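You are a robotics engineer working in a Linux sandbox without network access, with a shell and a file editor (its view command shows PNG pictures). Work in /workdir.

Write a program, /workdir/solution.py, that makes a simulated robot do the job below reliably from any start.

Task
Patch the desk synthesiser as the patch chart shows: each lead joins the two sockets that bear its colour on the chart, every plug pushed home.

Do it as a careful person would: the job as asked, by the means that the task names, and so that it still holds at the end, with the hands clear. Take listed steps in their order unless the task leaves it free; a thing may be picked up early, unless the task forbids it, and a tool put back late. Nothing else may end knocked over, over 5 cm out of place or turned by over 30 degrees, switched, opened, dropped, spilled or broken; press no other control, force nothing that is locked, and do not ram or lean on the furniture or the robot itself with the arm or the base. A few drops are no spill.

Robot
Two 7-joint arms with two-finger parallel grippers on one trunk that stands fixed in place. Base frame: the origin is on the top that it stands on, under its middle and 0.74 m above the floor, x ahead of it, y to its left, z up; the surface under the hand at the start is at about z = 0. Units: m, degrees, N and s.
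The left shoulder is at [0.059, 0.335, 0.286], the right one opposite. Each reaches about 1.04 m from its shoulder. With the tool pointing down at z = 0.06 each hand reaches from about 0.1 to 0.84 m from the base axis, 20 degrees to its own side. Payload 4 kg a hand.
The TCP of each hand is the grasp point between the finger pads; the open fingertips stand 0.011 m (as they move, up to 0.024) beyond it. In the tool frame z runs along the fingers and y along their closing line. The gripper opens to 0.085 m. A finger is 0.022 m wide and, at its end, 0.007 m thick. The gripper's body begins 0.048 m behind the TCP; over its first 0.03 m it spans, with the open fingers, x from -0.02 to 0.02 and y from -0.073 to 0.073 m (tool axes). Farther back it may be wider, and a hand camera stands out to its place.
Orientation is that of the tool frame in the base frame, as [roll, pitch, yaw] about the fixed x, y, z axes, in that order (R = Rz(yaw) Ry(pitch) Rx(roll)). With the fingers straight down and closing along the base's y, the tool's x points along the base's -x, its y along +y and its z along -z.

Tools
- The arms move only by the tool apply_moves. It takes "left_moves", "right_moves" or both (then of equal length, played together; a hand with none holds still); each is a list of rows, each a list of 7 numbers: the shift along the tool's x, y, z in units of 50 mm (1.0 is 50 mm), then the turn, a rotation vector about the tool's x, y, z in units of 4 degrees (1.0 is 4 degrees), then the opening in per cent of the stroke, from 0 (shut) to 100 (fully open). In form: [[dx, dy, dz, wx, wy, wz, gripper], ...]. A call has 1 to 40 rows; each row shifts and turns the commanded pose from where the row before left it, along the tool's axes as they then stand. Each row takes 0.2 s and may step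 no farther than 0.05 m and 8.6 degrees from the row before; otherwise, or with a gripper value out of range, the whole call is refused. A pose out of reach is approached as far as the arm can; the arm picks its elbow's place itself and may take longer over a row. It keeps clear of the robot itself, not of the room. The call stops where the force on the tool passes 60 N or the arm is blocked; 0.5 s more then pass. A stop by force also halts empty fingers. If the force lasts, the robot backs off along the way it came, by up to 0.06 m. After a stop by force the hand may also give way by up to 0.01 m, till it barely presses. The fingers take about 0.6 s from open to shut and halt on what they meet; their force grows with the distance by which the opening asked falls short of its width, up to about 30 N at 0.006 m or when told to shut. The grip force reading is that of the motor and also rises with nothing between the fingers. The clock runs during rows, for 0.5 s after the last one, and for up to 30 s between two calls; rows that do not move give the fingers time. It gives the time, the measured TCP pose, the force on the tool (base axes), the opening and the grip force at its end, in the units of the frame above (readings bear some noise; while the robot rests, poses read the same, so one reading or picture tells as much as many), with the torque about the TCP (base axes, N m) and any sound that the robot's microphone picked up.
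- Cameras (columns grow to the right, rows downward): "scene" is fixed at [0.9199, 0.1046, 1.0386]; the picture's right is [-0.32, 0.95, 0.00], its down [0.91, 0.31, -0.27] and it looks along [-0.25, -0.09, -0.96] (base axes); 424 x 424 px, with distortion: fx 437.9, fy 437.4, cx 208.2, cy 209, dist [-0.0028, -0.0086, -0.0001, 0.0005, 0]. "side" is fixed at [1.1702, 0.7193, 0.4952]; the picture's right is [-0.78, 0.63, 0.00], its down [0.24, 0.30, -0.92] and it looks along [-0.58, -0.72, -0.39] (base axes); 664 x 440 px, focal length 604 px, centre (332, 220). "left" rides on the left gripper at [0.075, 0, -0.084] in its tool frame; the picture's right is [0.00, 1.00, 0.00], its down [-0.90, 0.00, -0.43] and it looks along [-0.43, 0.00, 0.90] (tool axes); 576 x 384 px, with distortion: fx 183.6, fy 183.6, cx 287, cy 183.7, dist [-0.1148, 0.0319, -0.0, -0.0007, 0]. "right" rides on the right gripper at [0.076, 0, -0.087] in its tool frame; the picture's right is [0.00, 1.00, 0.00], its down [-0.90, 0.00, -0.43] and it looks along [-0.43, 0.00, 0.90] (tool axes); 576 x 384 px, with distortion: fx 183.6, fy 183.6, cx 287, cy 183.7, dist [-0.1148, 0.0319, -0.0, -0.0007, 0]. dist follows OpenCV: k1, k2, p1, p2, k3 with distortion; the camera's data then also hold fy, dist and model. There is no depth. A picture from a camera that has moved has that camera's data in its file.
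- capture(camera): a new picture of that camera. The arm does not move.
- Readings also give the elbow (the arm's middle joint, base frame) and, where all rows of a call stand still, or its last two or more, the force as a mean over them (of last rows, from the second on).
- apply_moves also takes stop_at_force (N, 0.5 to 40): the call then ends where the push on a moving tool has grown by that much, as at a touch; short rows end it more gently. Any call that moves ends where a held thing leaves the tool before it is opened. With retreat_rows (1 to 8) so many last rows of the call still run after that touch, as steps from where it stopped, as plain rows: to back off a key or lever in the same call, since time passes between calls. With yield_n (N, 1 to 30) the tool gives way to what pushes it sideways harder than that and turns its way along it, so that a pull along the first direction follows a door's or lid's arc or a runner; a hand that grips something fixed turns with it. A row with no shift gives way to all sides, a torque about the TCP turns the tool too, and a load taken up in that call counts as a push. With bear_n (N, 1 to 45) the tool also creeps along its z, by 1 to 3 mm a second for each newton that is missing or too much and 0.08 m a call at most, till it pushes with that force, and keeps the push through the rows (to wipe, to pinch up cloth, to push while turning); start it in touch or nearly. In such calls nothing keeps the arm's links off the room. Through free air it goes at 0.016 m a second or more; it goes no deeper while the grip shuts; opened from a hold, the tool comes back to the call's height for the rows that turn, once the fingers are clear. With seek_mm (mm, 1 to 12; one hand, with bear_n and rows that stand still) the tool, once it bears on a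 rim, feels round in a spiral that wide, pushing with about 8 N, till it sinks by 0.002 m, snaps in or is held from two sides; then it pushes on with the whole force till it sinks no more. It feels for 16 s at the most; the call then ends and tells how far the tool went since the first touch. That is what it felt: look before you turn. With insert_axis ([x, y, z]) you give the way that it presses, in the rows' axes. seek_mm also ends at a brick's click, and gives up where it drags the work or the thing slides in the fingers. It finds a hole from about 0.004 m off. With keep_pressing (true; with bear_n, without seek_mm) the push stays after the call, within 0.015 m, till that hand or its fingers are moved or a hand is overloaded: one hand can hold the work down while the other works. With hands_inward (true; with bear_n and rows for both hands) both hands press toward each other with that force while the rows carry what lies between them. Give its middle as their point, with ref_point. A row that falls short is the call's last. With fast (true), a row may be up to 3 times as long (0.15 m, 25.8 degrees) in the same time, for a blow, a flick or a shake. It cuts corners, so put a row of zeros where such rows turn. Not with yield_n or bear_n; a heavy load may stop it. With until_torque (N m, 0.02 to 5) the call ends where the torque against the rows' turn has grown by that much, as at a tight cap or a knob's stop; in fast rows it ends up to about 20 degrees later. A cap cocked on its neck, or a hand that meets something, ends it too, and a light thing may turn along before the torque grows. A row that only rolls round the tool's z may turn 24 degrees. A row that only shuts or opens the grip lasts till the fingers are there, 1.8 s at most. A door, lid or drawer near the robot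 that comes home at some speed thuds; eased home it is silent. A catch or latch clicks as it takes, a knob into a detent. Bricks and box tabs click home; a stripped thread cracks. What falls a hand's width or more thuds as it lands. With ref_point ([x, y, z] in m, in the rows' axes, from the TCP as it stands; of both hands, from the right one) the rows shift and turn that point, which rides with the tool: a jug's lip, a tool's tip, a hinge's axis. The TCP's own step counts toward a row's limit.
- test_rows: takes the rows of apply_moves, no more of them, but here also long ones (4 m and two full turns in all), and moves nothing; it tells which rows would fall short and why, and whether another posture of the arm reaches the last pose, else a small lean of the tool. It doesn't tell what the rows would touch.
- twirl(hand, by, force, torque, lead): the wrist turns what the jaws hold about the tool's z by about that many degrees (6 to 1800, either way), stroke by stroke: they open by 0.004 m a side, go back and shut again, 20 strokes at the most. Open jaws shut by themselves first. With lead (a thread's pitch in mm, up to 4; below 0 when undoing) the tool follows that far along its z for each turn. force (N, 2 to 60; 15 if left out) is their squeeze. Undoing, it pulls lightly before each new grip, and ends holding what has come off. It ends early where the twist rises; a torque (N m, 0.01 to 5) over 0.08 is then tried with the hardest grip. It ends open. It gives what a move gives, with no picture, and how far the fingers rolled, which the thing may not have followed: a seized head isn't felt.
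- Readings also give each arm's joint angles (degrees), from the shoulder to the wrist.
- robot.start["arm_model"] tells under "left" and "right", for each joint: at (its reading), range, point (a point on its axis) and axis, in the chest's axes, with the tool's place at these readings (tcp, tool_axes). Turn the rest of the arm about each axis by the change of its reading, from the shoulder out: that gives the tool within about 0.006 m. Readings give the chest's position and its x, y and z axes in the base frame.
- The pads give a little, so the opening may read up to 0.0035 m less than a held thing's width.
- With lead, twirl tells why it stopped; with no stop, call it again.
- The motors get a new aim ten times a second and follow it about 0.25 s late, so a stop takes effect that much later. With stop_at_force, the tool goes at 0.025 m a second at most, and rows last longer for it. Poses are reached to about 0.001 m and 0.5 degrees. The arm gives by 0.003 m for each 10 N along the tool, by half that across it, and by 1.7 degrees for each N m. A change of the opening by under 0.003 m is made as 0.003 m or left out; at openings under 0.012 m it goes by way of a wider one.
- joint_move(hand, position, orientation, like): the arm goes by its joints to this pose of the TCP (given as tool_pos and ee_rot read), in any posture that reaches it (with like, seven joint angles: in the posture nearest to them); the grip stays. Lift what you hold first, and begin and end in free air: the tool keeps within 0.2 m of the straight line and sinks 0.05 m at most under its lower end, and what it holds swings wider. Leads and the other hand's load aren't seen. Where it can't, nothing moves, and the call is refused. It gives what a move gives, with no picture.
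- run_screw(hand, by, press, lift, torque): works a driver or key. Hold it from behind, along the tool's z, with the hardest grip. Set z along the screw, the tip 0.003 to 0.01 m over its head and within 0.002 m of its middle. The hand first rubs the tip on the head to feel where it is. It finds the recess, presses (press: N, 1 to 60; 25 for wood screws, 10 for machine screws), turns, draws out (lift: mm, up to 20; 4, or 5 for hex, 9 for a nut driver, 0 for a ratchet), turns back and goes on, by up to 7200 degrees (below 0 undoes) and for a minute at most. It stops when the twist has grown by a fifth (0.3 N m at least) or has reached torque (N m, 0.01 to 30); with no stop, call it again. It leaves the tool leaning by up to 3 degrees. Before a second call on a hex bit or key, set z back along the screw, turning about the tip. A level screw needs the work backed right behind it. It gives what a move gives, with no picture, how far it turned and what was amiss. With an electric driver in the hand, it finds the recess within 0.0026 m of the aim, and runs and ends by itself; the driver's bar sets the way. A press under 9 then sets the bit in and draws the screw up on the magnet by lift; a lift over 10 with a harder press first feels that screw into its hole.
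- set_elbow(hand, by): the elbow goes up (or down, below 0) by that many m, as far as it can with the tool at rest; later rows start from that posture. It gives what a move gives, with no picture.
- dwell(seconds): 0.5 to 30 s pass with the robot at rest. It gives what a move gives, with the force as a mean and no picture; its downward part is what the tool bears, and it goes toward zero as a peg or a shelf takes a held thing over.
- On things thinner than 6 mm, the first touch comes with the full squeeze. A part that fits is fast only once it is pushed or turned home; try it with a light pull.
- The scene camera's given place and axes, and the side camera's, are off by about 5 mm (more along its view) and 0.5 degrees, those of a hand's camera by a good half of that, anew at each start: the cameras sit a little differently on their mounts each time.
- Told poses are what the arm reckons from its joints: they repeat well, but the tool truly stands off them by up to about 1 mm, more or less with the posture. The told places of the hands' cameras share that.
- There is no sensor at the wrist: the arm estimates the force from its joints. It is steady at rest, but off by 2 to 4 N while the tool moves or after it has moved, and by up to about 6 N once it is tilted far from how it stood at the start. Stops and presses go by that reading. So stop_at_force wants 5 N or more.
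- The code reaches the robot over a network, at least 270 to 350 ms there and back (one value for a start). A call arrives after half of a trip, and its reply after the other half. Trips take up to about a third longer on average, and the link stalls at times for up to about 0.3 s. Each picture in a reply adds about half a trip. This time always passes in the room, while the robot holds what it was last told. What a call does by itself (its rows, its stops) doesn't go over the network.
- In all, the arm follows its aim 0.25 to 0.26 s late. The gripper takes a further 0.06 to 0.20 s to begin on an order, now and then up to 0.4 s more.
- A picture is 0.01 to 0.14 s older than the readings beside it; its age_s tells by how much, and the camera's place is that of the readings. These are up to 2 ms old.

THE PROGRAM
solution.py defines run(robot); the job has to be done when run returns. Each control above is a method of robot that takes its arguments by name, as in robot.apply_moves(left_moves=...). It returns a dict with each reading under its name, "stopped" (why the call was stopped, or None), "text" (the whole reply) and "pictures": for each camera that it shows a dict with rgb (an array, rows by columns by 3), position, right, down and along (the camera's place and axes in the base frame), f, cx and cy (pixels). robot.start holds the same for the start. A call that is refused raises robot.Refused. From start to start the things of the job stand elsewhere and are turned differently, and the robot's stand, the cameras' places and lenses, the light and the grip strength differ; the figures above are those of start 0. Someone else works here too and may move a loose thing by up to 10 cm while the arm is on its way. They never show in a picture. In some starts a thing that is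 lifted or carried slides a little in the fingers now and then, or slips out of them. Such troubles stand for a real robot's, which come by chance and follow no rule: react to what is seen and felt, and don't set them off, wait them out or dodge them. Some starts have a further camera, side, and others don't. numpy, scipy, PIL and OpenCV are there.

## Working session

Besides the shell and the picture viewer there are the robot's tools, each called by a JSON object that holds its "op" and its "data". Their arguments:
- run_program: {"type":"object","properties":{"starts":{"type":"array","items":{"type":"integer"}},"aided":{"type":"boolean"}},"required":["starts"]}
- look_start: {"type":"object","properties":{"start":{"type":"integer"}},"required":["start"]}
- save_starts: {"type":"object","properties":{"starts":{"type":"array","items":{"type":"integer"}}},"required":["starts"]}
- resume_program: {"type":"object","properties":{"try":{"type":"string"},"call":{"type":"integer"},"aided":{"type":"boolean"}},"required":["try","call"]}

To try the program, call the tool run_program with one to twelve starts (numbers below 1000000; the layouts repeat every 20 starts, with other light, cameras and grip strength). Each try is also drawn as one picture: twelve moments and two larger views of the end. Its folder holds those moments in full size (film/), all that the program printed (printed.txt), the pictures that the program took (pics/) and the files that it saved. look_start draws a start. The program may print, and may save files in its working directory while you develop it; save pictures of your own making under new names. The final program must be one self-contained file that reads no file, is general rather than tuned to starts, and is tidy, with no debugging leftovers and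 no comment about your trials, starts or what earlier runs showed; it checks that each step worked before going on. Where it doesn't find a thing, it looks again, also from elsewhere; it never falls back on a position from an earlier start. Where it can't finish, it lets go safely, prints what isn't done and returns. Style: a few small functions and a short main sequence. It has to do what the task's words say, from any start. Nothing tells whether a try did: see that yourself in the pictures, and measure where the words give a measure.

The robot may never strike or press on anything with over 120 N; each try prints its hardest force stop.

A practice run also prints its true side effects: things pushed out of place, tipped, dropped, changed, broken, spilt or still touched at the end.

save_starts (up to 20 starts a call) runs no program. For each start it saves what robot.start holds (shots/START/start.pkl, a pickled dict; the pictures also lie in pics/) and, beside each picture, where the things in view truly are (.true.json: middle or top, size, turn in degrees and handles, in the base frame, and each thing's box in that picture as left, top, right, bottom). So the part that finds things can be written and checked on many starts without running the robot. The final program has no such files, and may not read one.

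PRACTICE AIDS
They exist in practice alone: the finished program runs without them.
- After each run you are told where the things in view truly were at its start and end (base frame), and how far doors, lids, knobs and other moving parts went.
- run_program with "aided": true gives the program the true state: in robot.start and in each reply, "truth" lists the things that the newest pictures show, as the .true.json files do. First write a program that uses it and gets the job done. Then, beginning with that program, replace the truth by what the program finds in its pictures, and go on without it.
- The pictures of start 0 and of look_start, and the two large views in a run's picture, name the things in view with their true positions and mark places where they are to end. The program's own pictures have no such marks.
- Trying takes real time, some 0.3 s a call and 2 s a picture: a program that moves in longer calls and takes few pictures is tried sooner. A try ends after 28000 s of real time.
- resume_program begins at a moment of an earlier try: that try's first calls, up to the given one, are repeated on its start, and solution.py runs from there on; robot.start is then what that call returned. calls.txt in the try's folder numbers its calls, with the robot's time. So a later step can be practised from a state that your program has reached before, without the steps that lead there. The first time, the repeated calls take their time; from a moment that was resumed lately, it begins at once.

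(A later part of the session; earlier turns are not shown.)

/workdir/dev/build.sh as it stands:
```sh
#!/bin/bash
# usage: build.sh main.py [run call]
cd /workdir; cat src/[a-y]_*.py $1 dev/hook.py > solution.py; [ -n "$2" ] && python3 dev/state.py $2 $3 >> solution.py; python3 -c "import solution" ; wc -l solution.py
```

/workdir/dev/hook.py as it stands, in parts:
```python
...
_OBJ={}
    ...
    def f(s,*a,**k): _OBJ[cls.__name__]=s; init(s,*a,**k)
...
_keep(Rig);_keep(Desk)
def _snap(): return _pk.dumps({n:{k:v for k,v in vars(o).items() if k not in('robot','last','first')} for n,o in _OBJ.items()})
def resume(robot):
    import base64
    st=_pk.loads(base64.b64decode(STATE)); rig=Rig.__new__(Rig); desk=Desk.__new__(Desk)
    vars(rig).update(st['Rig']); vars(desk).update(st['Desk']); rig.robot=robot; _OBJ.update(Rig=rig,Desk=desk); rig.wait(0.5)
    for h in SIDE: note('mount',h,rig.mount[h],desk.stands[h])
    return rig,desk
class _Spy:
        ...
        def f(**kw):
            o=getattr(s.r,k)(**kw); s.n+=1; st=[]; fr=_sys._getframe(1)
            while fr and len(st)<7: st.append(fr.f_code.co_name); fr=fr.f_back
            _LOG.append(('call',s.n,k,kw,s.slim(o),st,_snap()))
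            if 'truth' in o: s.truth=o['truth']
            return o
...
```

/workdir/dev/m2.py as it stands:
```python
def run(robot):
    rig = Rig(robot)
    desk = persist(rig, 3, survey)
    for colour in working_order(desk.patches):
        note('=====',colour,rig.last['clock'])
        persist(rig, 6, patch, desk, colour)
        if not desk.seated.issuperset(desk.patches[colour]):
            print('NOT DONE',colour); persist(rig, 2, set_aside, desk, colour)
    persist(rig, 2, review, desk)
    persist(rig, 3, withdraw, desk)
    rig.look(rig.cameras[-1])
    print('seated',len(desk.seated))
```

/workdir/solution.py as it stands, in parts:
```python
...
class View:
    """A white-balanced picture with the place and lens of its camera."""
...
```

```bash
cd /workdir; cat dev/state.py dev/lg.py dev/n.py dev/c.py dev/p.py; python3 - <<'E'
import re
s=open('dev/hook.py').read()
s=s.replace("""def _snap(): return _pk.dumps({n:{k:v for k,v in vars(o).items() if k not in('robot','last','first')} for n,o in _OBJ.items()})""",
"""def _slimfirst(f): return {h:({k:v for k,v in vars(vw).items() if k!='rgb'},p) for h,(vw,p) in f.items()}
def _fat(d):
    v=View.__new__(View); vars(v).update(d); return v
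def _snap(): return _pk.dumps({n:{k:(_slimfirst(v) if k=='first' else v) for k,v in vars(o).items() if k not in('robot','last')} for n,o in _OBJ.items()})""")
s=s.replace("rig.robot=robot; _OBJ","rig.robot=robot; rig.first={h:(_fat(d),p) for h,(d,p) in rig.first.items()}; _OBJ")
open('dev/hook.py','w').write(s)
E
dev/build.sh dev/m2.py; nproc; python3 -m pyflakes solution.py
```

```text
from lg import *
import base64
L=load(sys.argv[1]);n=int(sys.argv[2])
e=[e for e in L if e[0]=='call' and e[1]>=n][:2][-1]
print(f"\nSTATE={base64.b64encode(e[6])!r}\n")
import sys,pickle,glob,re,os;sys.path.insert(0,'/workdir/dev')
from mont import *
exec(''.join(open(f).read() for f in sorted(glob.glob('/workdir/src/[a-y]_*.py'))))
np.set_printoptions(precision=4,suppress=True,linewidth=200)
def note(*a): pass
def batch(k=-1):
    ds=sorted(glob.glob('/workdir/runs/*'),key=lambda d:(d.split('/')[-1][:3],int(d.split('start')[-1])));ids=sorted({d.split('/')[-1][:3] for d in ds}); i=ids[k] if isinstance(k,int) else k
    return [d for d in ds if d.split('/')[-1][:3]==i]
def load(d):
    if not os.path.exists(d): d='/workdir/runs/'+d
    return pickle.load(open(d+'/log.pkl','rb'))
def pic(e):
    c=e[3]['camera'];p=dict(e[4]['pictures'][c]);p['rgb']=cv2.imdecode(p['rgb'],1);return c,p
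def caps(L):
    out=[];last=L[0][1];mount={h:np.zeros(6) for h in SIDE};synth=None
    for e in L:
        if e[0]=='note':
            m=re.match(r'mount (\w+) (\[.*?\]) (\[.*?\])',e[1])
            if m: mount=dict(mount);mount[m[1]]=np.array(eval(m[2]));synth=np.array(eval(m[3]))
        if e[0]!='call':continue
        if e[2]=='capture': out.append(dict(n=e[1],e=e,cam=e[3]['camera'],st=e[5],last=last,mount=mount,synth=synth,truth=e[4].get('truth')))
        elif 'clock' in e[4]: last=e[4]
    return out
def vw(c):
    cam,p=pic(c['e']);v=View(cam,p);v.raw=p['rgb'];return v.shifted(c['mount'][cam]) if cam in SIDE else v
def pose_of(r,h): return np.array(r[h+'_tool_pos']),Rotation.from_euler('xyz',r[h+'_ee_rot'],degrees=True).as_matrix()
def notes(L): return [e[1] for e in L if e[0]=='note']
from lg import *
for d in (batch() if len(sys.argv)<2 or sys.argv[1]=='last' else [x for x in glob.glob('/workdir/runs/'+sys.argv[1])]):
    L=load(d);print('##',d[-12:]);n=0
    pat=sys.argv[2] if len(sys.argv)>2 else '.'
    lo,hi=(map(int,sys.argv[3].split(':')) if len(sys.argv)>3 else (0,1e9))
    for e in L:
        if e[0]=='call':
            n=e[1]
            if e[4].get('stopped') and lo<=n<=hi: print(n,'STOP',e[4]['stopped'],e[5][:4])
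        elif e[0]=='note' and re.search(pat,e[1]) and lo<=n<=hi:
            t=re.sub(r'np\.float64|array','',e[1]); t=re.sub(r'(\.\d{4})\d+',r'\1',t); t=re.sub(r' +',' ',t)
            print(n,t[-420:] if 'Traceback' in t else t[:260])
# c.py run lo:hi [colour]
from lg import *
L=load(sys.argv[1]);lo,hi=map(int,sys.argv[2].split(':'));col=sys.argv[3] if len(sys.argv)>3 else None
for e in L:
    if e[0]=='call' and lo<=e[1]<=hi:
        r=e[4];s=f"{e[1]} {e[2][:5]} {'<'.join(x for x in e[5][:5] if x not in('play','look','run','patch','move'))[:40]}"
        if 'clock' in r:
            hs=[h for h in SIDE if h+'_moves' in e[3]]
            s+=f" t{r['clock']:.0f}"+''.join(f" {h[0].upper()}{len(e[3][h+'_moves'])} {np.round(np.array(r[h+'_tool_pos'])*1000).astype(int).tolist()} w{r[h+'_gripper_width']*1000:.1f} F{np.round(r[h+'_contact_force']).astype(int).tolist()}"+(f" q{np.round(r[h+'_joint angles']).astype(int).tolist()}" if len(sys.argv)>4 else '') for h in hs)
            x=[l for l in r['text'].split('\n') if not l.startswith(('left_','right_','chest','clock')) and 'joints allow' not in l]
            if x: s+=' '+' '.join(x)[:200]
        if col and r.get('truth') and e[2]=='capture': s+=' '+str([(np.round(np.array(t['centre'])*1000).astype(int).tolist(),t['tilt']) for t in r['truth'] if t['name']==col+' plug'])
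        print(s.replace(', ',','))
# p.py run "calls" cols scale [crop]
from lg import *
ims=[]
for spec in sys.argv[1].split(';'):
    d,sel=spec.split(':');C=caps(load(d));sel=eval(sel)
    for c in C:
        if c['n'] in sel:
            im=pic(c['e'])[1]['rgb'][...,::-1].copy()
            if c['cam']=='side': im=im[56:,88:]
            if len(sys.argv)>4: y0,y1,x0,x1=eval(sys.argv[4]);im=im[y0:y1,x0:x1].copy()
            cv2.putText(im,f"{c['n']}{c['cam'][0]}",(2,12),0,0.45,(255,0,255));ims.append(im)
cv2.imwrite('view/a.png',mont(ims,int(sys.argv[2]),float(sys.argv[3])))
1265 solution.py
2
python3.13: No module named pyflakes
```

{"op": "run_program", "data": {"starts": [0,2,7,15]}}

```text
start 0: the program ran to its end; ended at 1382 s after 759 calls; force stops 0; side effects: none; picture: runs/021_start0/film.png
truly, at the start (base frame, m): red patch lead middle [0.371, -0.239, 0.002]; red plug middle [0.427, -0.167, 0.005], turned 165.0 degrees; red plug middle [0.386, -0.149, 0.005], turned 158.0 degrees; yellow patch lead middle [0.6, 0.36, 0.002]; yellow plug middle [0.668, 0.299, 0.005], turned -137.0 degrees; yellow plug middle [0.632, 0.274, 0.005], turned -142.0 degrees; blue patch lead middle [0.531, -0.249, 0.002]; blue plug middle [0.543, -0.158, 0.005], turned 1.0 degrees; blue plug middle [0.499, -0.164, 0.005], turned -170.0 degrees; green patch lead middle [0.473, 0.385, 0.002]; green plug middle [0.462, 0.295, 0.005], turned 162.0 degrees; green plug middle [0.42, 0.311, 0.005], turned -126.0 degrees; orange patch lead middle [0.681, -0.242, 0.002]; orange plug middle [0.694, -0.151, 0.005], turned -171.0 degrees; orange plug middle [0.651, -0.156, 0.005], turned -173.0 degrees; purple patch lead middle [0.537, 0.352, 0.002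]
truly, at the end (base frame, m): red patch lead middle [0.654, -0.029, 0.143]; red plug middle [0.628, -0.053, 0.063], turned -158.0 degrees; red plug middle [0.63, 0.002, 0.063], turned 145.0 degrees; yellow patch lead middle [0.569, -0.002, 0.146]; yellow plug middle [0.55, 0.06, 0.064], turned 152.0 degrees; yellow plug middle [0.587, -0.051, 0.063], turned 8.0 degrees; blue patch lead middle [0.55, 0.064, 0.092]; blue plug middle [0.589, 0.004, 0.063], turned 24.0 degrees; blue plug middle [0.552, 0.115, 0.064], turned -166.0 degrees; green patch lead middle [0.549, 0.099, 0.077]; green plug middle [0.554, 0.17, 0.063], turned 127.0 degrees; green plug middle [0.591, 0.059, 0.063], turned 12.0 degrees; orange patch lead middle [0.652, 0.098, 0.127]; orange plug middle [0.593, 0.114, 0.065], turned -90.0 degrees; orange plug middle [0.632, 0.057, 0.063], turned 15.0 degrees; purple patch lead middle [0.601, 0.113, 0.119]
patch: the pin sticks at the socket's mouth
patch: the pin sticks at the socket's mouth
patch: the pin sticks at the socket's mouth
patch: the pin sticks at the socket's mouth
patch: the pin sticks at the socket's mouth
patch: the plug does not snap in
patch: the plug does not snap in
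seated 12

start 2: the program ran to its end; ended at 1100 s after 569 calls; force stops 0; side effects: none; picture: runs/021_start2/film.png
truly, at the start (base frame, m): red patch lead middle [0.482, -0.243, 0.002]; red plug middle [0.49, -0.152, 0.005], turned -163.0 degrees; red plug middle [0.446, -0.159, 0.005], turned -170.0 degrees; yellow patch lead middle [0.679, 0.243, 0.002]; yellow plug middle [0.708, 0.156, 0.005], turned -167.0 degrees; yellow plug middle [0.664, 0.152, 0.005], turned -172.0 degrees; blue patch lead middle [0.568, -0.224, 0.002]; blue plug middle [0.581, -0.134, 0.005], turned 1.0 degrees; blue plug middle [0.537, -0.139, 0.005], turned -171.0 degrees; green patch lead middle [0.463, 0.377, 0.002]; green plug middle [0.479, 0.287, 0.005], turned 179.0 degrees; green plug middle [0.435, 0.29, 0.005], turned -101.0 degrees; orange patch lead middle [0.652, -0.243, 0.002]; orange plug middle [0.698, -0.164, 0.005], turned 167.0 degrees; orange plug middle [0.656, -0.152, 0.005], turned 165.0 degrees; purple patch lead middle [0.53, 0.379, 0.002]
truly, at the end (base frame, m): red patch lead middle [0.603, 0.002, 0.148]; red plug middle [0.599, -0.037, 0.064], turned 53.0 degrees; red plug middle [0.597, 0.018, 0.063], turned 140.0 degrees; yellow patch lead middle [0.535, 0.009, 0.145]; yellow plug middle [0.512, 0.069, 0.064], turned -167.0 degrees; yellow plug middle [0.558, -0.039, 0.063], turned 5.0 degrees; blue patch lead middle [0.502, 0.068, 0.101]; blue plug middle [0.555, 0.016, 0.063], turned 26.0 degrees; blue plug middle [0.51, 0.124, 0.064], turned -159.0 degrees; green patch lead middle [0.498, 0.11, 0.081]; green plug middle [0.508, 0.179, 0.063], turned 121.0 degrees; green plug middle [0.553, 0.071, 0.064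], turned 17.0 degrees; orange patch lead middle [0.544, 0.118, 0.109]; orange plug middle [0.594, 0.073, 0.064], turned 24.0 degrees; orange plug middle [0.551, 0.126, 0.064], turned -163.0 degrees; purple patch lead middle [0.557, 0.132, 0.101]
seated 12

start 7: the program ran to its end; ended at 1729 s after 901 calls; force stops 0; side effects: none; picture: runs/021_start7/film.png
truly, at the start (base frame, m): red patch lead middle [0.302, -0.282, 0.002]; red plug middle [0.356, -0.208, 0.005], turned 166.0 degrees; red plug middle [0.315, -0.192, 0.005], turned 159.0 degrees; yellow patch lead middle [0.578, 0.345, 0.002]; yellow plug middle [0.611, 0.26, 0.005], turned -164.0 degrees; yellow plug middle [0.568, 0.254, 0.005], turned -168.0 degrees; blue patch lead middle [0.463, -0.286, 0.002]; blue plug middle [0.481, -0.197, 0.005], turned -3.0 degrees; blue plug middle [0.437, -0.199, 0.005], turned -174.0 degrees; green patch lead middle [0.399, 0.324, 0.002]; green plug middle [0.421, 0.235, 0.005], turned -178.0 degrees; green plug middle [0.377, 0.235, 0.005], turned -98.0 degrees; orange patch lead middle [0.528, -0.325, 0.002]; orange plug middle [0.577, -0.248, 0.005], turned 165.0 degrees; orange plug middle [0.535, -0.235, 0.005], turned 163.0 degrees; purple patch lead middle [0.466, 0.322, 0.002]
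truly, at the end (base frame, m): red patch lead middle [0.571, -0.03, 0.138]; red plug middle [0.549, -0.066, 0.063], turned -126.0 degrees; red plug middle [0.534, -0.013, 0.063], turned -166.0 degrees; yellow patch lead middle [0.612, 0.265, 0.009]; yellow plug middle [0.52, 0.278, 0.008], turned 26.0 degrees; yellow plug middle [0.54, 0.232, 0.006], turned 63.0 degrees; blue patch lead middle [0.47, 0.01, 0.11]; blue plug middle [0.499, -0.046, 0.057], turned 153.0 degrees; blue plug middle [0.426, 0.071, 0.065], turned -142.0 degrees; green patch lead middle [0.416, 0.051, 0.094]; green plug middle [0.412, 0.124, 0.063], turned 125.0 degrees; green plug middle [0.48, 0.029, 0.064], turned 16.0 degrees; orange patch lead middle [0.492, 0.078, 0.142]; orange plug middle [0.52, 0.04, 0.063], turned 61.0 degrees; orange plug middle [0.466, 0.082, 0.064], turned -155.0 degrees; purple patch lead middle [0.444, 0.076, 0.102]
patch: the pin sticks at the socket's mouth
patch: the pin sticks at the socket's mouth
patch: the pin sticks at the socket's mouth
patch: the pin does not find its socket
patch: the pin sticks at the socket's mouth
patch: the plug sits badly in the right hand
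patch: a hand did not get where it was sent
patch: a hand did not get where it was sent
NOT DONE blue
patch: the pin sticks at the socket's mouth
patch: the plug sits badly in the left hand
patch: the pin does not find its socket
patch: the pin does not find its socket
patch: the plug has slid in the left hand
patch: the pin does not find its socket
NOT DONE yellow
seated 9

start 15: the program ran to its end; ended at 15 s after 10 calls; force stops 0; side effects: none; picture: runs/021_start15/film.png
truly, at the start (base frame, m): red patch lead middle [0.124, -0.19, 0.002]; red plug middle [0.215, -0.185, 0.005], turned 115.0 degrees; red plug middle [0.202, -0.142, 0.005], turned 108.0 degrees; yellow patch lead middle [0.753, 0.055, 0.002]; yellow plug middle [0.689, -0.011, 0.005], turned 130.0 degrees; yellow plug middle [0.666, 0.027, 0.005], turned 126.0 degrees; blue patch lead middle [0.217, -0.269, 0.002]; blue plug middle [0.296, -0.224, 0.005], turned -51.0 degrees; blue plug middle [0.265, -0.192, 0.005], turned 137.0 degrees; green patch lead middle [0.569, 0.256, 0.002]; green plug middle [0.55, 0.167, 0.005], turned 156.0 degrees; green plug middle [0.51, 0.186, 0.005], turned -110.0 degrees; orange patch lead middle [0.252, -0.365, 0.002]; orange plug middle [0.327, -0.314, 0.005], turned 142.0 degrees; orange plug middle [0.295, -0.285, 0.005], turned 140.0 degrees; purple patch lead middle [0.678, 0.173, 0.002]
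truly, at the end (base frame, m): red patch lead middle [0.124, -0.19, 0.002]; red plug middle [0.215, -0.185, 0.005], turned 115.0 degrees; red plug middle [0.202, -0.142, 0.005], turned 108.0 degrees; yellow patch lead middle [0.753, 0.055, 0.002]; yellow plug middle [0.689, -0.011, 0.005], turned 130.0 degrees; yellow plug middle [0.666, 0.027, 0.005], turned 126.0 degrees; blue patch lead middle [0.217, -0.269, 0.002]; blue plug middle [0.296, -0.224, 0.005], turned -51.0 degrees; blue plug middle [0.265, -0.192, 0.005], turned 137.0 degrees; green patch lead middle [0.569, 0.256, 0.002]; green plug middle [0.55, 0.167, 0.005], turned 156.0 degrees; green plug middle [0.51, 0.186, 0.005], turned -110.0 degrees; orange patch lead middle [0.252, -0.365, 0.002]; orange plug middle [0.327, -0.314, 0.005], turned 142.0 degrees; orange plug middle [0.295, -0.285, 0.005], turned 140.0 degrees; purple patch lead middle [0.678, 0.173, 0.002]
survey: a hand did not get where it was sent
survey: a hand did not get where it was sent
survey: a hand did not get where it was sent
      ^^^^^^^^^^^^
AttributeError: 'NoneType' object has no attribute 'patches'
```

```bash
cd /workdir; python3 dev/c.py 021_start15 0:12 x q; python3 dev/n.py '021_start0' '=====|TROUBLE|probe|push|aim|hold' | cut -c1-150 | head -230
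```

```text
1 apply survey<persist t2 L4 [458,40,320] w85.3 F[1,-2,3] q[31,26,-9,71,4,83,141] R4 [457,-432,320] w85.3 F[0,-1,-2] q[34,24,73,89,-23,84,-140]
2 apply survey<persist t6 L19 [479,473,301] w85.3 F[2,0,2] q[-7,19,17,85,-6,77,124] R19 [475,-493,302] w85.3 F[1,2,0] q[20,63,119,85,-62,118,-176] right hand out of reach,approached as far as the arm can: row 16 (row 16: joint 6,7 at its end (1 is at the shoulder); short by 0.003 m and 4.0 degrees)
3 apply grip<back_off<persist t7 L1 [479,472,301] w85.3 F[2,0,2] q[-7,19,17,85,-6,77,124]
4 apply grip<back_off<persist t8 R1 [475,-492,302] w85.3 F[1,1,0] q[20,63,119,85,-62,118,-175]
5 apply survey<persist t9 L4 [480,472,317] w85.3 F[1,-1,1] q[-7,19,17,83,-5,80,123] R4 [474,-494,310] w85.3 F[1,1,0] q[20,62,119,85,-62,118,-175] right hand out of reach,approached as far as the arm can: row 3 (row 3: joint 6,7 at its end (1 is at the shoulder); short by 0.007 m and 0.0 degrees)
6 apply survey<persist t10 L4 [479,486,309] w85.3 F[3,0,2] q[-7,20,20,83,-7,79,123] R4 [472,-494,308] w85.3 F[0,-2,0] q[20,62,119,86,-62,118,-175] right hand out of reach,approached as far as the arm can: row 2 (row 2: joint 6,7 at its end (1 is at the shoulder); short by 0.004 m and 4.0 degrees)
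7 apply grip<back_off<persist t11 L1 [479,486,309] w85.3 F[3,0,2] q[-7,20,20,83,-6,78,123]
8 apply grip<back_off<persist t12 R1 [472,-494,308] w85.3 F[0,-2,0] q[20,62,119,86,-62,118,-175]
9 apply survey<persist t14 L4 [479,486,320] w85.3 F[2,0,0] q[-7,19,20,81,-6,80,123] R4 [470,-495,317] w85.3 F[1,0,-1] q[20,61,120,85,-61,118,-175] right hand out of reach,approached as far as the arm can: row 4 (row 4: joint 6,7 at its end (1 is at the shoulder); short by 0.003 m and 0.0 degrees)
10 apply survey<persist t15 L4 [480,493,309] w85.3 F[2,0,1] q[-8,20,20,82,-7,79,123] R4 [469,-496,315] w85.3 F[1,1,-1] q[20,62,120,85,-61,118,-175] right hand out of reach,approached as far as the arm can: row 2 (row 2: joint 6,7 at its end (1 is at the shoulder); short by 0.006 m and 4.0 degrees)
## s/021_start0
37 ===== purple 71.0
68 hold right 1.0 [13, 8] [-13.6, 43.7, 44.0] [-7.5, 43.1, 50.1]
71 hold left 0.8 [14, 17] [-19.4, 42.1, 40.1] [-20.2, 43.0, 40.5]
75 aim left -0.0007 [-0.1, -0.3, -0.2]
77 probe left [0.0, 0.0] [0.1, 0.0, -2.7] [-0.0, 1.0, 4.0]
78 push [0.0, 0.1, -0.9] [-2.0, 2.0, 7.0] False 11.4
79 TROUBLE patch the pin sticks at the socket's mouth 148.2
84 hold right 0.0 [12, 7] [-7.5, 43.1, 50.1] [-7.1, 42.9, 51.1]
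87 hold left 0.0 [16, 16] [-20.2, 43.0, 40.5] [-19.4, 42.7, 41.7]
91 aim left -0.0002 [-0.1, -0.5, 0.0]
93 probe left [0.0, 0.0] [0.2, -0.4, -2.6] [1.0, 1.0, 5.0]
94 push [0.2, -0.1, -1.1] [-1.0, 2.0, 7.0] False 11.4
95 TROUBLE patch the pin sticks at the socket's mouth 173.8
100 hold right 0.3 [14, 7] [-7.1, 42.9, 51.1] [-7.3, 43.1, 51.0]
103 hold left -0.5 [8, 19] [-19.4, 42.7, 41.7] [-18.4, 42.7, 43.9]
107 aim left 0.0003 [-0.1, -0.5, -0.1]
109 probe left [0.0, 0.0] [0.1, -0.2, -2.9] [-2.0, 1.0, 5.0]
110 push [-0.1, 0.3, -2.6] [-2.0, 0.0, 7.0] False 9.5
115 push [-0.3, -0.2, 0.1] [-2.0, 0.0, 6.0] False 6.5
116 push [-0.4, -0.1, -1.1] [-1.0, 1.0, 9.0] False 5.3
117 push [-0.5, 0.0, -1.8] [-1.0, 0.0, 12.0] False 4.7
118 push [-0.8, 0.0, -2.8] [-2.0, 1.0, 17.0] False 3.7
119 push [-0.8, 0.1, -3.3] [-3.0, 2.0, 21.0] False 3.2
120 push [-0.9, 0.2, -7.3] [0.0, -1.0, 18.0] True -0.8
129 aim right 0.0 [0.1, -0.0, -0.3]
131 probe right [0.0, 0.0] [0.2, 0.5, 0.2] [-1.0, -2.0, 12.0]
133 probe right [-0.5, -0.5] [0.2, -0.4, 0.3] [-2.0, -3.0, 11.0]
135 probe right [-1.2, -0.0] [-2.2, 0.4, 0.5] [1.0, 1.0, 10.0]
137 probe right [-1.0, -0.2] [-1.1, 0.5, 0.3] [-1.0, -1.0, 10.0]
139 probe right [1.5, -0.0] [1.5, 0.2, -0.7] [-1.0, -2.0, 8.0]
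141 probe right [-1.0, -1.0] [-1.1, -1.2, 0.5] [-0.0, -2.0, 10.0]
143 probe right [1.0, -1.2] [1.0, -1.4, -0.0] [-1.0, -2.0, 8.0]
145 probe right [0.5, 1.5] [-0.6, 1.3, 0.2] [0.0, 1.0, 8.0]
147 probe right [1.2, 1.3] [0.7, 0.6, -0.2] [1.0, -1.0, 9.0]
149 probe right [2.5, -0.2] [1.9, -0.0, -2.9] [1.0, 2.0, 5.0]
150 push [-0.2, -0.1, -1.2] [-2.0, -1.0, 4.0] False 11.0
151 push [-0.3, 0.1, -3.7] [0.0, -1.0, 4.0] False 8.5
152 push [-0.5, -0.1, -4.7] [-1.0, -1.0, 7.0] False 7.5
157 push [-0.1, 0.0, -0.1] [-2.0, -1.0, 4.0] False 8.5
158 push [-0.1, -0.1, -0.6] [-3.0, -2.0, 8.0] False 8.0
159 push [-0.5, -0.1, -1.0] [-2.0, -3.0, 11.0] False 7.6
160 push [-0.4, -0.1, -1.9] [-1.0, -2.0, 12.0] False 6.8
161 push [-0.3, -0.2, -2.4] [-2.0, -2.0, 15.0] False 6.3
162 push [0.0, -0.3, -5.9] [0.0, -0.0, 14.0] True 2.8
166 ===== red 288.1
215 hold right 0.3 [14, 12] [-13.6, 43.7, 44.0] [-12.9, 44.1, 45.9]
218 hold left 0.0 [10, 12] [-13.6, 43.7, 44.0] [-10.7, 43.2, 50.5]
222 aim left 0.0 [0.1, -0.5, -0.0]
224 probe left [0.0, -0.0] [-1.1, 0.2, -2.3] [0.0, 1.0, 4.0]
225 push [0.0, 0.0, -1.2] [-1.0, -2.0, 7.0] False 11.5
226 TROUBLE patch the pin sticks at the socket's mouth 409.9
231 hold right 0.0 [10, 11] [-12.9, 44.1, 45.9] [-12.8, 43.4, 46.3]
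234 hold left 0.0 [10, 11] [-10.7, 43.2, 50.5] [-12.4, 43.5, 47.1]
238 aim left 0.0003 [0.4, -0.2, 0.1]
240 probe left [0.0, -0.0] [-1.2, 0.8, -2.6] [-1.0, 0.0, 3.0]
241 push [0.0, -0.1, -1.2] [-2.0, 0.0, 7.0] False 11.2
242 TROUBLE patch the pin sticks at the socket's mouth 438.8
247 hold right 0.5 [9, 12] [-12.8, 43.4, 46.3] [-12.9, 43.6, 46.4]
250 hold left 0.0 [13, 9] [-12.4, 43.5, 47.1] [-12.1, 43.4, 46.5]
254 aim left 0.0 [0.4, -0.4, 0.2]
256 probe left [0.0, -0.0] [-0.5, 0.8, -2.6] [-0.0, 2.0, 3.0]
257 push [0.2, -0.1, -1.4] [-2.0, -0.0, 6.0] False 10.8
258 push [0.3, 0.0, -3.9] [-1.0, -0.0, 6.0] False 8.4
259 push [0.0, -0.1, -4.8] [-2.0, 1.0, 10.0] False 7.5
264 push [0.0, 0.0, -0.1] [-2.0, 1.0, 5.0] False 6.1
265 push [-0.2, 0.1, -0.1] [-2.0, 1.0, 9.0] False 6.2
266 push [-0.4, 0.1, -0.5] [-4.0, 2.0, 13.0] False 5.8
267 push [-0.1, 0.3, -1.2] [-3.0, 1.0, 16.0] False 5.1
268 push [-0.4, 0.4, -1.7] [-2.0, 1.0, 18.0] False 4.7
269 push [-0.9, 0.3, -2.2] [-4.0, 1.0, 22.0] False 4.2
270 push [-0.9, 0.1, -6.2] [1.0, -1.0, 20.0] True 0.2
279 aim right 0.0005 [-0.5, -0.2, -0.1]
281 probe right [0.0, 0.0] [-0.1, 0.4, -3.1] [2.0, -2.0, 7.0]
282 push [0.1, -0.1, -1.1] [-2.0, -2.0, 7.0] False 10.8
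283 TROUBLE patch the pin sticks at the socket's mouth 507.0
288 hold right 0.5 [10, 12] [-12.9, 43.6, 46.4] [-12.9, 43.7, 46.4]
294 aim right 0.0003 [-0.6, -0.3, -0.0]
296 probe right [0.0, 0.0] [-0.4, 0.4, -3.5] [1.0, 0.0, 5.0]
297 push [0.0, 0.2, -2.5] [-1.0, -0.0, 3.0] False 9.0
298 push [-0.1, 0.0, -4.3] [-3.0, -0.0, 7.0] False 7.3
303 push [0.0, -0.1, 0.0] [-1.0, -4.0, 5.0] False 6.9
304 push [-0.2, -0.3, -0.3] [-2.0, -2.0, 8.0] False 6.7
305 push [-0.3, -0.6, -1.0] [-2.0, -1.0, 10.0] False 6.0
306 push [-0.3, -0.6, -2.1] [-4.0, -0.0, 15.0] False 4.9
307 push [-0.4, -0.5, -6.3] [0.0, -1.0, 13.0] True 0.7
311 ===== orange 556.5
344 hold right 0.0 [13, 10] [-19.5, 42.5, 40.0] [-17.5, 42.3, 43.2]
347 hold left 0.0 [15, 10] [-13.6, 43.7, 44.0] [-8.8, 42.4, 49.5]
351 aim left 0.0003 [0.0, 0.1, 0.1]
353 probe left [0.0, 0.0] [-0.4, 0.5, -0.3] [-4.0, 2.0, 11.0]
355 probe left [0.5, -0.2] [0.4, 0.6, -3.3] [0.0, -0.0, 4.0]
356 push [0.0, 0.2, -2.9] [-0.0, -1.0, 2.0] False 8.7
357 push [0.2, 0.1, -4.5] [-1.0, -0.0, 7.0] False 7.2
362 push [-0.1, 0.0, -0.1] [-1.0, 1.0, 6.0] False 6.8
363 push [-0.2, 0.1, -0.5] [-1.0, 1.0, 9.0] False 6.4
364 push [-0.4, -0.1, -4.0] [-1.0, 0.0, 9.0] True 2.9
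373 aim right 0.0 [0.2, -0.1, 0.0]
375 probe right [0.0, 0.0] [-0.8, 0.3, 0.5] [1.0, -0.0, 12.0]
377 probe right [0.5, -0.0] [1.4, -0.0, -3.1] [2.0, -0.0, 6.0]
378 push [-0.1, 0.0, -2.2] [-1.0, -0.0, 4.0] False 9.8
379 push [0.2, 0.0, -3.8] [-1.0, 1.0, 5.0] False 8.2
380 push [0.1, 0.0, -4.9] [-2.0, -1.0, 8.0] False 7.2
385 push [-0.2, 0.0, 0.0] [-1.0, -2.0, 5.0] False 8.4
386 push [-0.1, -0.1, -0.2] [-3.0, -2.0, 9.0] False 8.2
387 push [-0.1, -0.5, -0.8] [-1.0, -1.0, 12.0] False 7.7
388 push [-0.1, -0.5, -1.8] [-2.0, -0.0, 15.0] False 6.7
389 push [0.0, -0.5, -4.4] [-2.0, -1.0, 16.0] False 4.1
390 push [-0.3, -0.1, -5.8] [-2.0, -1.0, 17.0] True 2.7
394 ===== green 706.5
427 hold right 1.0 [15, 7] [-13.6, 43.7, 44.0] [-9.8, 43.8, 47.9]
430 hold left 0.8 [14, 19] [-19.3, 42.1, 40.1] [-19.4, 42.7, 40.9]
434 aim left 0.0003 [-0.4, -0.2, 0.0]
436 probe left [0.0, 0.0] [0.6, -0.0, -3.1] [-1.0, 3.0, 4.0]
437 push [0.2, -0.1, -3.0] [0.0, 1.0, 5.0] False 8.9
438 push [0.0, 0.2, -3.9] [0.0, 1.0, 8.0] False 8.1
443 push [0.0, 0.1, -0.1] [-3.0, 2.0, 7.0] False 5.8
444 push [-0.2, -0.1, -0.6] [-1.0, 1.0, 10.0] False 5.4
445 push [-0.2, 0.1, -1.7] [-2.0, 1.0, 14.0] False 4.3
446 push [-0.5, 0.0, -5.6] [0.0, 0.0, 12.0] True 0.4
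455 aim right -0.0005 [-0.2, -0.1, -0.0]
457 probe right [0.0, 0.0] [-1.4, -0.1, 0.2] [0.0, -2.0, 10.0]
459 probe right [0.3, -0.0] [0.9, 0.2, -3.9] [1.0, 1.0, 4.0]
460 push [-0.2, 0.1, -2.9] [-1.0, 0.0, 2.0] False 8.2
461 push [-0.1, 0.4, -4.2] [-1.0, -2.0, 5.0] False 6.9
462 push [-0.2, 0.2, -5.3] [0.0, -0.0, 7.0] False 5.9
467 push [-0.2, 0.1, -0.3] [-2.0, -1.0, 4.0] False 8.4
468 push [-0.3, 0.0, -0.4] [-1.0, -2.0, 7.0] False 8.3
469 push [0.0, -0.6, -3.2] [-2.0, -1.0, 7.0] False 5.5
470 push [-0.3, -0.5, -4.9] [-1.0, -3.0, 8.0] True 3.9
474 ===== blue 848.5
507 hold right 0.3 [15, 12] [-19.3, 41.9, 39.8] [-16.6, 40.9, 42.9]
510 hold left -2.2 [8, 7] [-13.6, 43.7, 44.0] [-10.0, 42.1, 46.4]
514 aim left 0.0008 [0.8, -0.9, 0.1]
516 probe left [0.0, 0.0] [0.4, -0.1, 0.7] [-3.0, 2.0, 12.0]
518 probe left [-0.7, 0.0] [-1.3, 0.1, 1.7] [-4.0, 3.0, 12.0]
520 probe left [1.0, 0.2] [0.6, 0.2, 0.7] [-3.0, 3.0, 10.0]
522 probe left [-0.5, -1.0] [-0.9, -1.3, 1.5] [-4.0, 3.0, 11.0]
524 probe left [-0.5, 1.0] [-2.0, 0.9, 1.6] [-4.0, 3.0, 12.0]
526 probe left [1.7, -0.2] [0.5, -0.3, 0.4] [-4.0, 3.0, 9.0]
528 probe left [-0.0, 1.3] [-1.2, 1.9, 1.7] [-5.0, 2.0, 12.0]
530 probe left [2.0, -0.0] [0.9, -0.7, -2.6] [1.0, 3.0, 5.0]
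531 push [0.0, 0.2, -3.0] [1.0, 2.0, 4.0] False 9.4
532 push [0.0, 0.2, -4.0] [-0.0, 2.0, 8.0] False 8.4
537 push [-0.1, 0.0, -0.1] [-1.0, 1.0, 6.0] False 6.6
538 push [0.0, 0.0, -0.7] [-2.0, 2.0, 10.0] False 6.1
539 push [-0.3, 0.3, -1.5] [-3.0, 2.0, 14.0] False 5.3
540 push [-0.5, 0.4, -5.4] [-0.0, -0.0, 12.0] True 1.4
549 aim right 0.0008 [-0.3, -0.1, 0.0]
551 probe right [0.0, 0.0] [-1.8, -0.7, 1.2] [-0.0, -1.0, 11.0]
553 probe right [0.0, 0.0] [0.3, 0.2, -3.1] [0.0, -1.0, 8.0]
554 push [-0.1, 0.1, -3.2] [-1.0, -2.0, 3.0] False 8.7
555 push [-0.3, -0.2, -3.9] [-0.0, -1.0, 5.0] False 8.1
556 push [-0.4, -0.2, -4.8] [-1.0, -0.0, 8.0] False 7.2
561 push [-0.1, -0.1, 0.0] [-2.0, -1.0, 5.0] False 8.2
562 push [-0.2, -0.2, -0.2] [-3.0, -3.0, 9.0] False 8.1
563 push [-0.3, -0.6, -0.5] [-2.0, -2.0, 12.0] False 7.8
564 push [-0.4, -0.4, -4.5] [0.0, 0.0, 11.0] True 3.8
568 ===== yellow 1011.8
601 hold right 0.3 [17, 12] [-13.6, 43.7, 44.0] [-13.5, 43.0, 43.9]
604 hold left -0.2 [15, 17] [-18.7, 42.9, 40.3] [-19.2, 42.8, 41.0]
608 aim left -0.0002 [-0.5, 0.1, 0.4]
610 probe left [-0.0, 0.0] [-0.7, 0.6, -3.2] [1.0, 0.0, 6.0]
611 push [-0.1, 0.0, -2.4] [0.0, 1.0, 5.0] False 9.3
612 push [0.0, 0.1, -4.0] [-0.0, -0.0, 7.0] False 7.8
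617 push [-0.2, 0.0, 0.0] [-2.0, 0.0, 5.0] False 5.7
618 push [-0.3, -0.1, -0.6] [-3.0, 1.0, 9.0] False 5.2
619 push [-0.7, 0.0, -1.5] [-1.0, 0.0, 12.0] False 4.3
620 push [-0.8, -0.4, -2.2] [-2.0, 1.0, 15.0] False 3.7
621 push [-0.9, -0.5, -3.1] [-2.0, 1.0, 18.0] False 2.8
622 push [-1.1, -0.5, -3.3] [-2.0, 2.0, 23.0] False 2.7
623 push [-1.2, -0.4, -3.4] [-2.0, 1.0, 26.0] False 2.7
624 push [-0.6, -0.7, -5.6] [-0.0, -0.0, 28.0] False 0.5
625 push [-0.7, -0.5, -5.7] [-2.0, 1.0, 32.0] False 0.4
626 push [-0.8, -0.8, -5.9] [-1.0, 1.0, 37.0] False 0.3
627 push [-1.0, -0.7, -5.9] [-1.0, 1.0, 42.0] False 0.4
628 push [-1.0, -0.7, -6.0] [-2.0, 2.0, 47.0] False 0.3
629 TROUBLE patch the plug does not snap in 1125.2
634 hold right 1.0 [14, 12] [-13.5, 43.0, 43.9] [-13.3, 42.9, 44.4]
637 hold left -6.2 [12, 4] [-11.9, 44.8, 40.0] [-11.9, 38.2, 41.2]
640 hold left -6.2 [11, 5] [-11.9, 44.8, 40.0] [-12.6, 38.0, 39.5]
644 aim left 0.0 [-0.5, 0.1, 0.4]
646 probe left [-0.0, 0.0] [-1.6, 0.5, -3.0] [2.0, -0.0, 4.0]
647 push [0.0, -0.2, -2.9] [1.0, 0.0, 4.0] False 9.1
648 push [0.0, 0.0, -4.2] [1.0, 1.0, 6.0] False 7.8
653 push [-0.3, 0.2, -0.1] [-2.0, 0.0, 4.0] False 6.7
654 push [-0.5, 0.2, -0.6] [-1.0, 1.0, 8.0] False 6.3
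655 push [-0.6, 0.1, -1.4] [-2.0, 2.0, 12.0] False 5.5
656 push [-0.7, 0.1, -2.1] [-1.0, 1.0, 15.0] False 4.9
657 push [-0.8, 0.1, -2.8] [-2.0, 1.0, 19.0] False 4.2
658 push [-1.1, 0.1, -3.0] [-2.0, 1.0, 23.0] False 4.1
659 push [-1.2, -0.1, -3.3] [-3.0, 2.0, 28.0] False 3.8
660 push [-1.3, -0.2, -3.6] [-3.0, 0.0, 31.0] False 3.6
661 push [-1.3, 0.4, -7.3] [-0.0, 1.0, 30.0] False -0.1
662 TROUBLE patch the plug does not snap in 1173.8
667 hold right 1.0 [13, 12] [-13.3, 42.9, 44.4] [-13.0, 42.9, 45.0]
670 hold left -7.0 [13, 9] [-11.9, 44.8, 40.0] [-14.1, 38.5, 39.5]
674 aim left -0.0007 [-0.6, 0.2, 0.3]
676 probe left [-0.0, 0.0] [0.2, 0.2, 0.0] [-2.0, 4.0, 7.0]
678 probe left [-0.7, -0.2] [-1.7, 0.4, -1.2] [2.0, 2.0, 4.0]
679 push [0.9, -0.3, -3.2] [3.0, -1.0, 5.0] False 10.6
680 push [0.8, -0.1, -6.3] [0.0, -0.0, 6.0] False 7.4
681 push [0.9, -0.4, -7.1] [-1.0, 1.0, 9.0] False 6.6
686 push [-0.1, -0.1, 0.0] [-1.0, 1.0, 6.0] False 5.8
687 push [0.0, 0.0, -0.4] [-3.0, 2.0, 10.0] False 5.4
688 push [-0.2, -0.1, -1.4] [-3.0, 1.0, 14.0] False 4.4
689 push [-0.2, -0.1, -1.8] [-2.0, 2.0, 18.0] False 4.1
690 push [-0.4, 0.0, -2.3] [-2.0, 1.0, 21.0] False 3.7
691 push [-0.6, 0.0, -2.6] [-1.0, 0.0, 25.0] False 3.5
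692 push [-0.8, -0.1, -2.8] [-2.0, 1.0, 30.0] False 3.3
693 push [-0.8, -0.1, -5.2] [-1.0, -0.0, 31.0] True 0.9
702 aim right 0.001 [-0.5, -0.3, 0.1]
704 probe right [0.0, 0.0] [0.2, 0.5, -3.3] [0.0, -1.0, 6.0]
705 push [-0.2, 0.3, -2.9] [-1.0, -2.0, 3.0] False 8.8
706 push [-0.3, -0.1, -3.6] [-2.0, -1.0, 5.0] False 8.2
707 push [-0.5, -0.2, -4.5] [-2.0, -1.0, 9.0] False 7.3
712 push [-0.2, -0.1, 0.0] [-2.0, -0.0, 4.0] False 7.4
713 push [-0.4, -0.1, -0.1] [-4.0, -2.0, 8.0] False 7.3
714 push [-0.3, 0.0, -0.7] [-3.0, -1.0, 11.0] False 6.8
715 push [-0.7, -0.1, -3.6] [-0.0, 0.0, 12.0] False 3.9
716 push [-0.7, -0.3, -5.4] [-1.0, 0.0, 14.0] True 2.1
```

View /workdir/runs/021_start0/film.png

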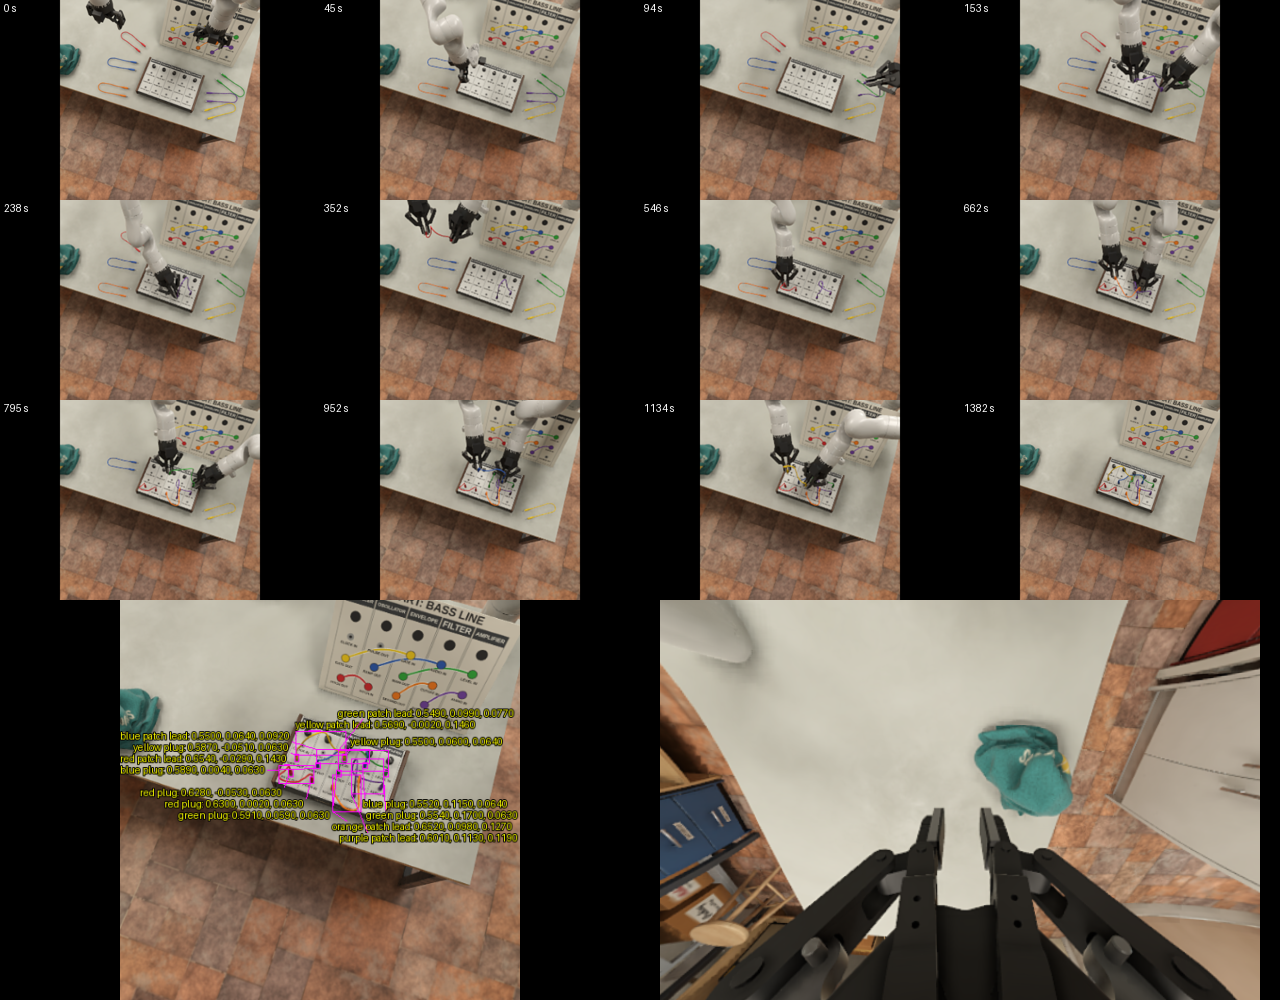

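```bash
cd /workdir; python3 dev/c.py 021_start0 612:640 x q; python3 dev/n.py '021_start2' 'TROUBLE|review|spot|best|real'; python3 dev/n.py '021_start0' 'review|spot|best|real'
```

```text
612 apply nudge<press<push_home<plug_in t1103 L2 [532,64,87] w9.6 F[0,1,8] q[-5,70,-76,123,121,80,67]
613 apply nudge<press<push_home<plug_in t1104 L2 [532,64,87] w9.6 F[1,0,6] q[-6,70,-76,123,121,80,67]
614 apply grip<push_home<plug_in t1106 L1 [532,64,87] w19.2 F[0,1,1] q[-5,70,-76,123,121,80,67]
615 apply push_home<plug_in t1108 L4 [540,63,85] w19.2 F[-1,2,0] q[-6,70,-76,121,120,78,70]
616 apply grip<close_on_plug<push_home<plug_in t1109 L1 [540,63,85] w9.6 F[-3,1,0] q[-6,70,-76,121,120,78,70]
617 apply nudge<press<push_home<plug_in t1110 L2 [539,63,85] w9.6 F[-3,2,4] q[-6,70,-76,121,120,78,70]
618 apply nudge<press<push_home<plug_in t1112 L2 [539,63,84] w9.6 F[-4,3,8] q[-6,70,-75,121,120,78,69]
619 apply nudge<press<push_home<plug_in t1113 L2 [539,63,83] w9.6 F[-2,2,11] q[-6,70,-75,122,121,78,69]
620 apply nudge<press<push_home<plug_in t1114 L2 [539,63,83] w9.6 F[-3,3,14] q[-6,70,-75,122,121,78,68]
621 apply nudge<press<push_home<plug_in t1115 L2 [539,63,82] w9.6 F[-3,3,18] q[-6,71,-75,122,122,79,68]
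622 apply nudge<press<push_home<plug_in t1117 L2 [538,63,82] w9.6 F[-3,4,23] q[-5,71,-75,122,122,79,68]
623 apply nudge<press<push_home<plug_in t1118 L2 [538,63,81] w9.6 F[-3,3,26] q[-5,71,-75,122,122,79,67]
624 apply nudge<press<push_home<plug_in t1119 L2 [539,62,79] w9.6 F[-1,1,27] q[-5,71,-74,122,123,79,67]
625 apply nudge<press<push_home<plug_in t1120 L2 [539,63,79] w9.6 F[-3,2,32] q[-5,71,-74,123,124,79,67]
626 apply nudge<press<push_home<plug_in t1122 L2 [539,62,79] w9.6 F[-2,3,36] q[-5,72,-74,123,124,80,67]
627 apply nudge<press<push_home<plug_in t1123 L2 [538,62,79] w9.6 F[-2,3,42] q[-5,72,-74,123,124,81,66]
628 apply nudge<press<push_home<plug_in t1124 L2 [538,62,79] w9.6 F[-3,4,47] q[-5,72,-74,123,124,81,66]
629 apply nudge<press<push_home<plug_in t1125 L2 [540,62,80] w9.6 F[0,1,1] q[-6,71,-75,121,120,79,70]
630 apply back_off<persist t1129 L14 [540,62,179] w9.6 F[-1,2,-2] q[-9,60,-86,117,105,77,80]
631 apply side_by_side<persist t1131 L6 [569,70,270] w9.6 F[0,1,0] q[-22,59,-100,105,90,70,118] R6 [569,-61,270] w9.6 F[1,0,2] q[61,21,46,107,134,-27,43]
632 apply inspect<persist t1134 L4 [626,58,202] w9.6 F[0,2,0] q[-19,67,-92,100,98,65,124] R4 [573,-58,179] w9.6 F[3,0,4] q[2,32,-35,118,125,19,62]
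633 captu measure_hold<inspect<persist
634 captu measure_hold<inspect<persist
635 apply inspect<persist t1138 L4 [542,67,182] w9.6 F[0,2,0] q[-22,66,-93,119,106,66,105] R4 [581,-51,202] w9.6 F[1,1,3] q[49,27,29,110,122,-15,54]
636 captu measure_hold<inspect<persist
637 captu measure_hold<inspect<persist
638 apply inspect<persist t1141 L4 [541,66,221] w9.6 F[0,3,0] q[-23,62,-97,116,100,67,108] R4 [582,-52,243] w9.6 F[2,0,3] q[57,24,40,107,131,-23,44]
639 captu measure_hold<inspect<persist
640 captu measure_hold<inspect<persist
## s/021_start2
41 best purple 0.037 2
51 spot left 1.3492 (0, 3)
121 best red 0.0385 2
131 spot right 0.8933 (8, 1)
202 best orange 0.0 2
212 spot right 0.8918 (8, 1)
286 best green 0.0549 2
296 spot left 1.3584 (0, 3)
364 best blue 0.002 2
374 spot right 0.8928 (8, 1)
454 best yellow 0.2705 2
464 spot left 1.2951 (0, 3)
536 review left [(-0.0039), (-0.0037), (-0.0029), (-0.0014), None, (-0.0099), (-0.0037), (-0.0027), (-0.0037), (-0.0037), (-0.0032), (-0.0014)]
542 review right [(-0.0029), (-0.0024), (-0.0029), (-0.0014), (-0.0012), (-0.0032), (-0.0024), (-0.015), (-0.0027), (-0.0032), (-0.015), (-0.0057)]
548 review left [(-0.0119), (-0.0039), (-0.0044), (-0.0029), (-0.0027), (-0.0034), (0.0045), (-0.0034), (-0.0047), None, (-0.0022), (-0.0059)]
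554 review right [(-0.0034), (-0.0032), (0.0022), (-0.0019), (-0.0019), (-0.0027), (-0.0029), (-0.0039), (-0.0032), (-0.0069), (-0.0029), (-0.0024)]
560 review left [None, None, (-0.0029), (-0.0042), (-0.0087), (-0.0034), (-0.0027), (-0.0032), (-0.0094), (-0.0039), (-0.0037), (-0.0024)]
566 review right [(-0.0024), (0.0050), None, (-0.0009), (-0.0009), (-0.0022), None, (-0.0019), (-0.0024), (-0.0014), (-0.0022), None]
569 real 2035 cpu 36
## s/021_start0
41 best purple 0.0482 2
51 spot left 1.3507 (8, 3)
172 best red 1.0 2
182 spot right 0.5433 (8, 5)
195 spot left 1.3471 (8, 3)
317 best orange 0.0 2
327 spot right 0.9702 (8, 3)
400 best green 0.0573 2
410 spot left 1.3586 (8, 3)
480 best blue 0.0229 2
490 spot right 1.0036 (8, 1)
574 best yellow 0.1323 2
584 spot left 1.3485 (8, 3)
726 review left [(-0.0064), (-0.0024), (-0.0027), (-0.0034), (-0.0124), (-0.0027), (-0.0037), (-0.0022), (-0.015), (-0.0037), (-0.0069), (-0.0034)]
732 review right [(-0.015), (-0.0024), (-0.0022), (-0.0014), (-0.0012), (-0.0017), None, (-0.0047), (-0.0012), (-0.0014), (-0.0047), (-0.0059)]
738 review left [(-0.0044), (-0.0047), (-0.0042), (-0.0037), (-0.0009), (-0.0027), (-0.0039), (-0.0037), (-0.0032), None, (-0.0022), (-0.0064)]
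744 review right [(-0.0042), (-0.0027), (-0.0022), (-0.0019), (-0.0019), (-0.0024), (-0.0029), None, (-0.0027), (-0.0027), (-0.0024), (-0.0022)]
750 review left [None, (-0.0034), (-0.0024), None, (-0.0102), (-0.0027), (-0.0034), (-0.0029), (-0.0032), (-0.0024), (-0.0027), (-0.0037)]
756 review right [(-0.0024), None, None, (-0.0004), (-0.0014), (-0.0019), (-0.0104), (-0.0024), (-0.0009), (-0.0022), (-0.0019), None]
759 real 2682 cpu 50
```

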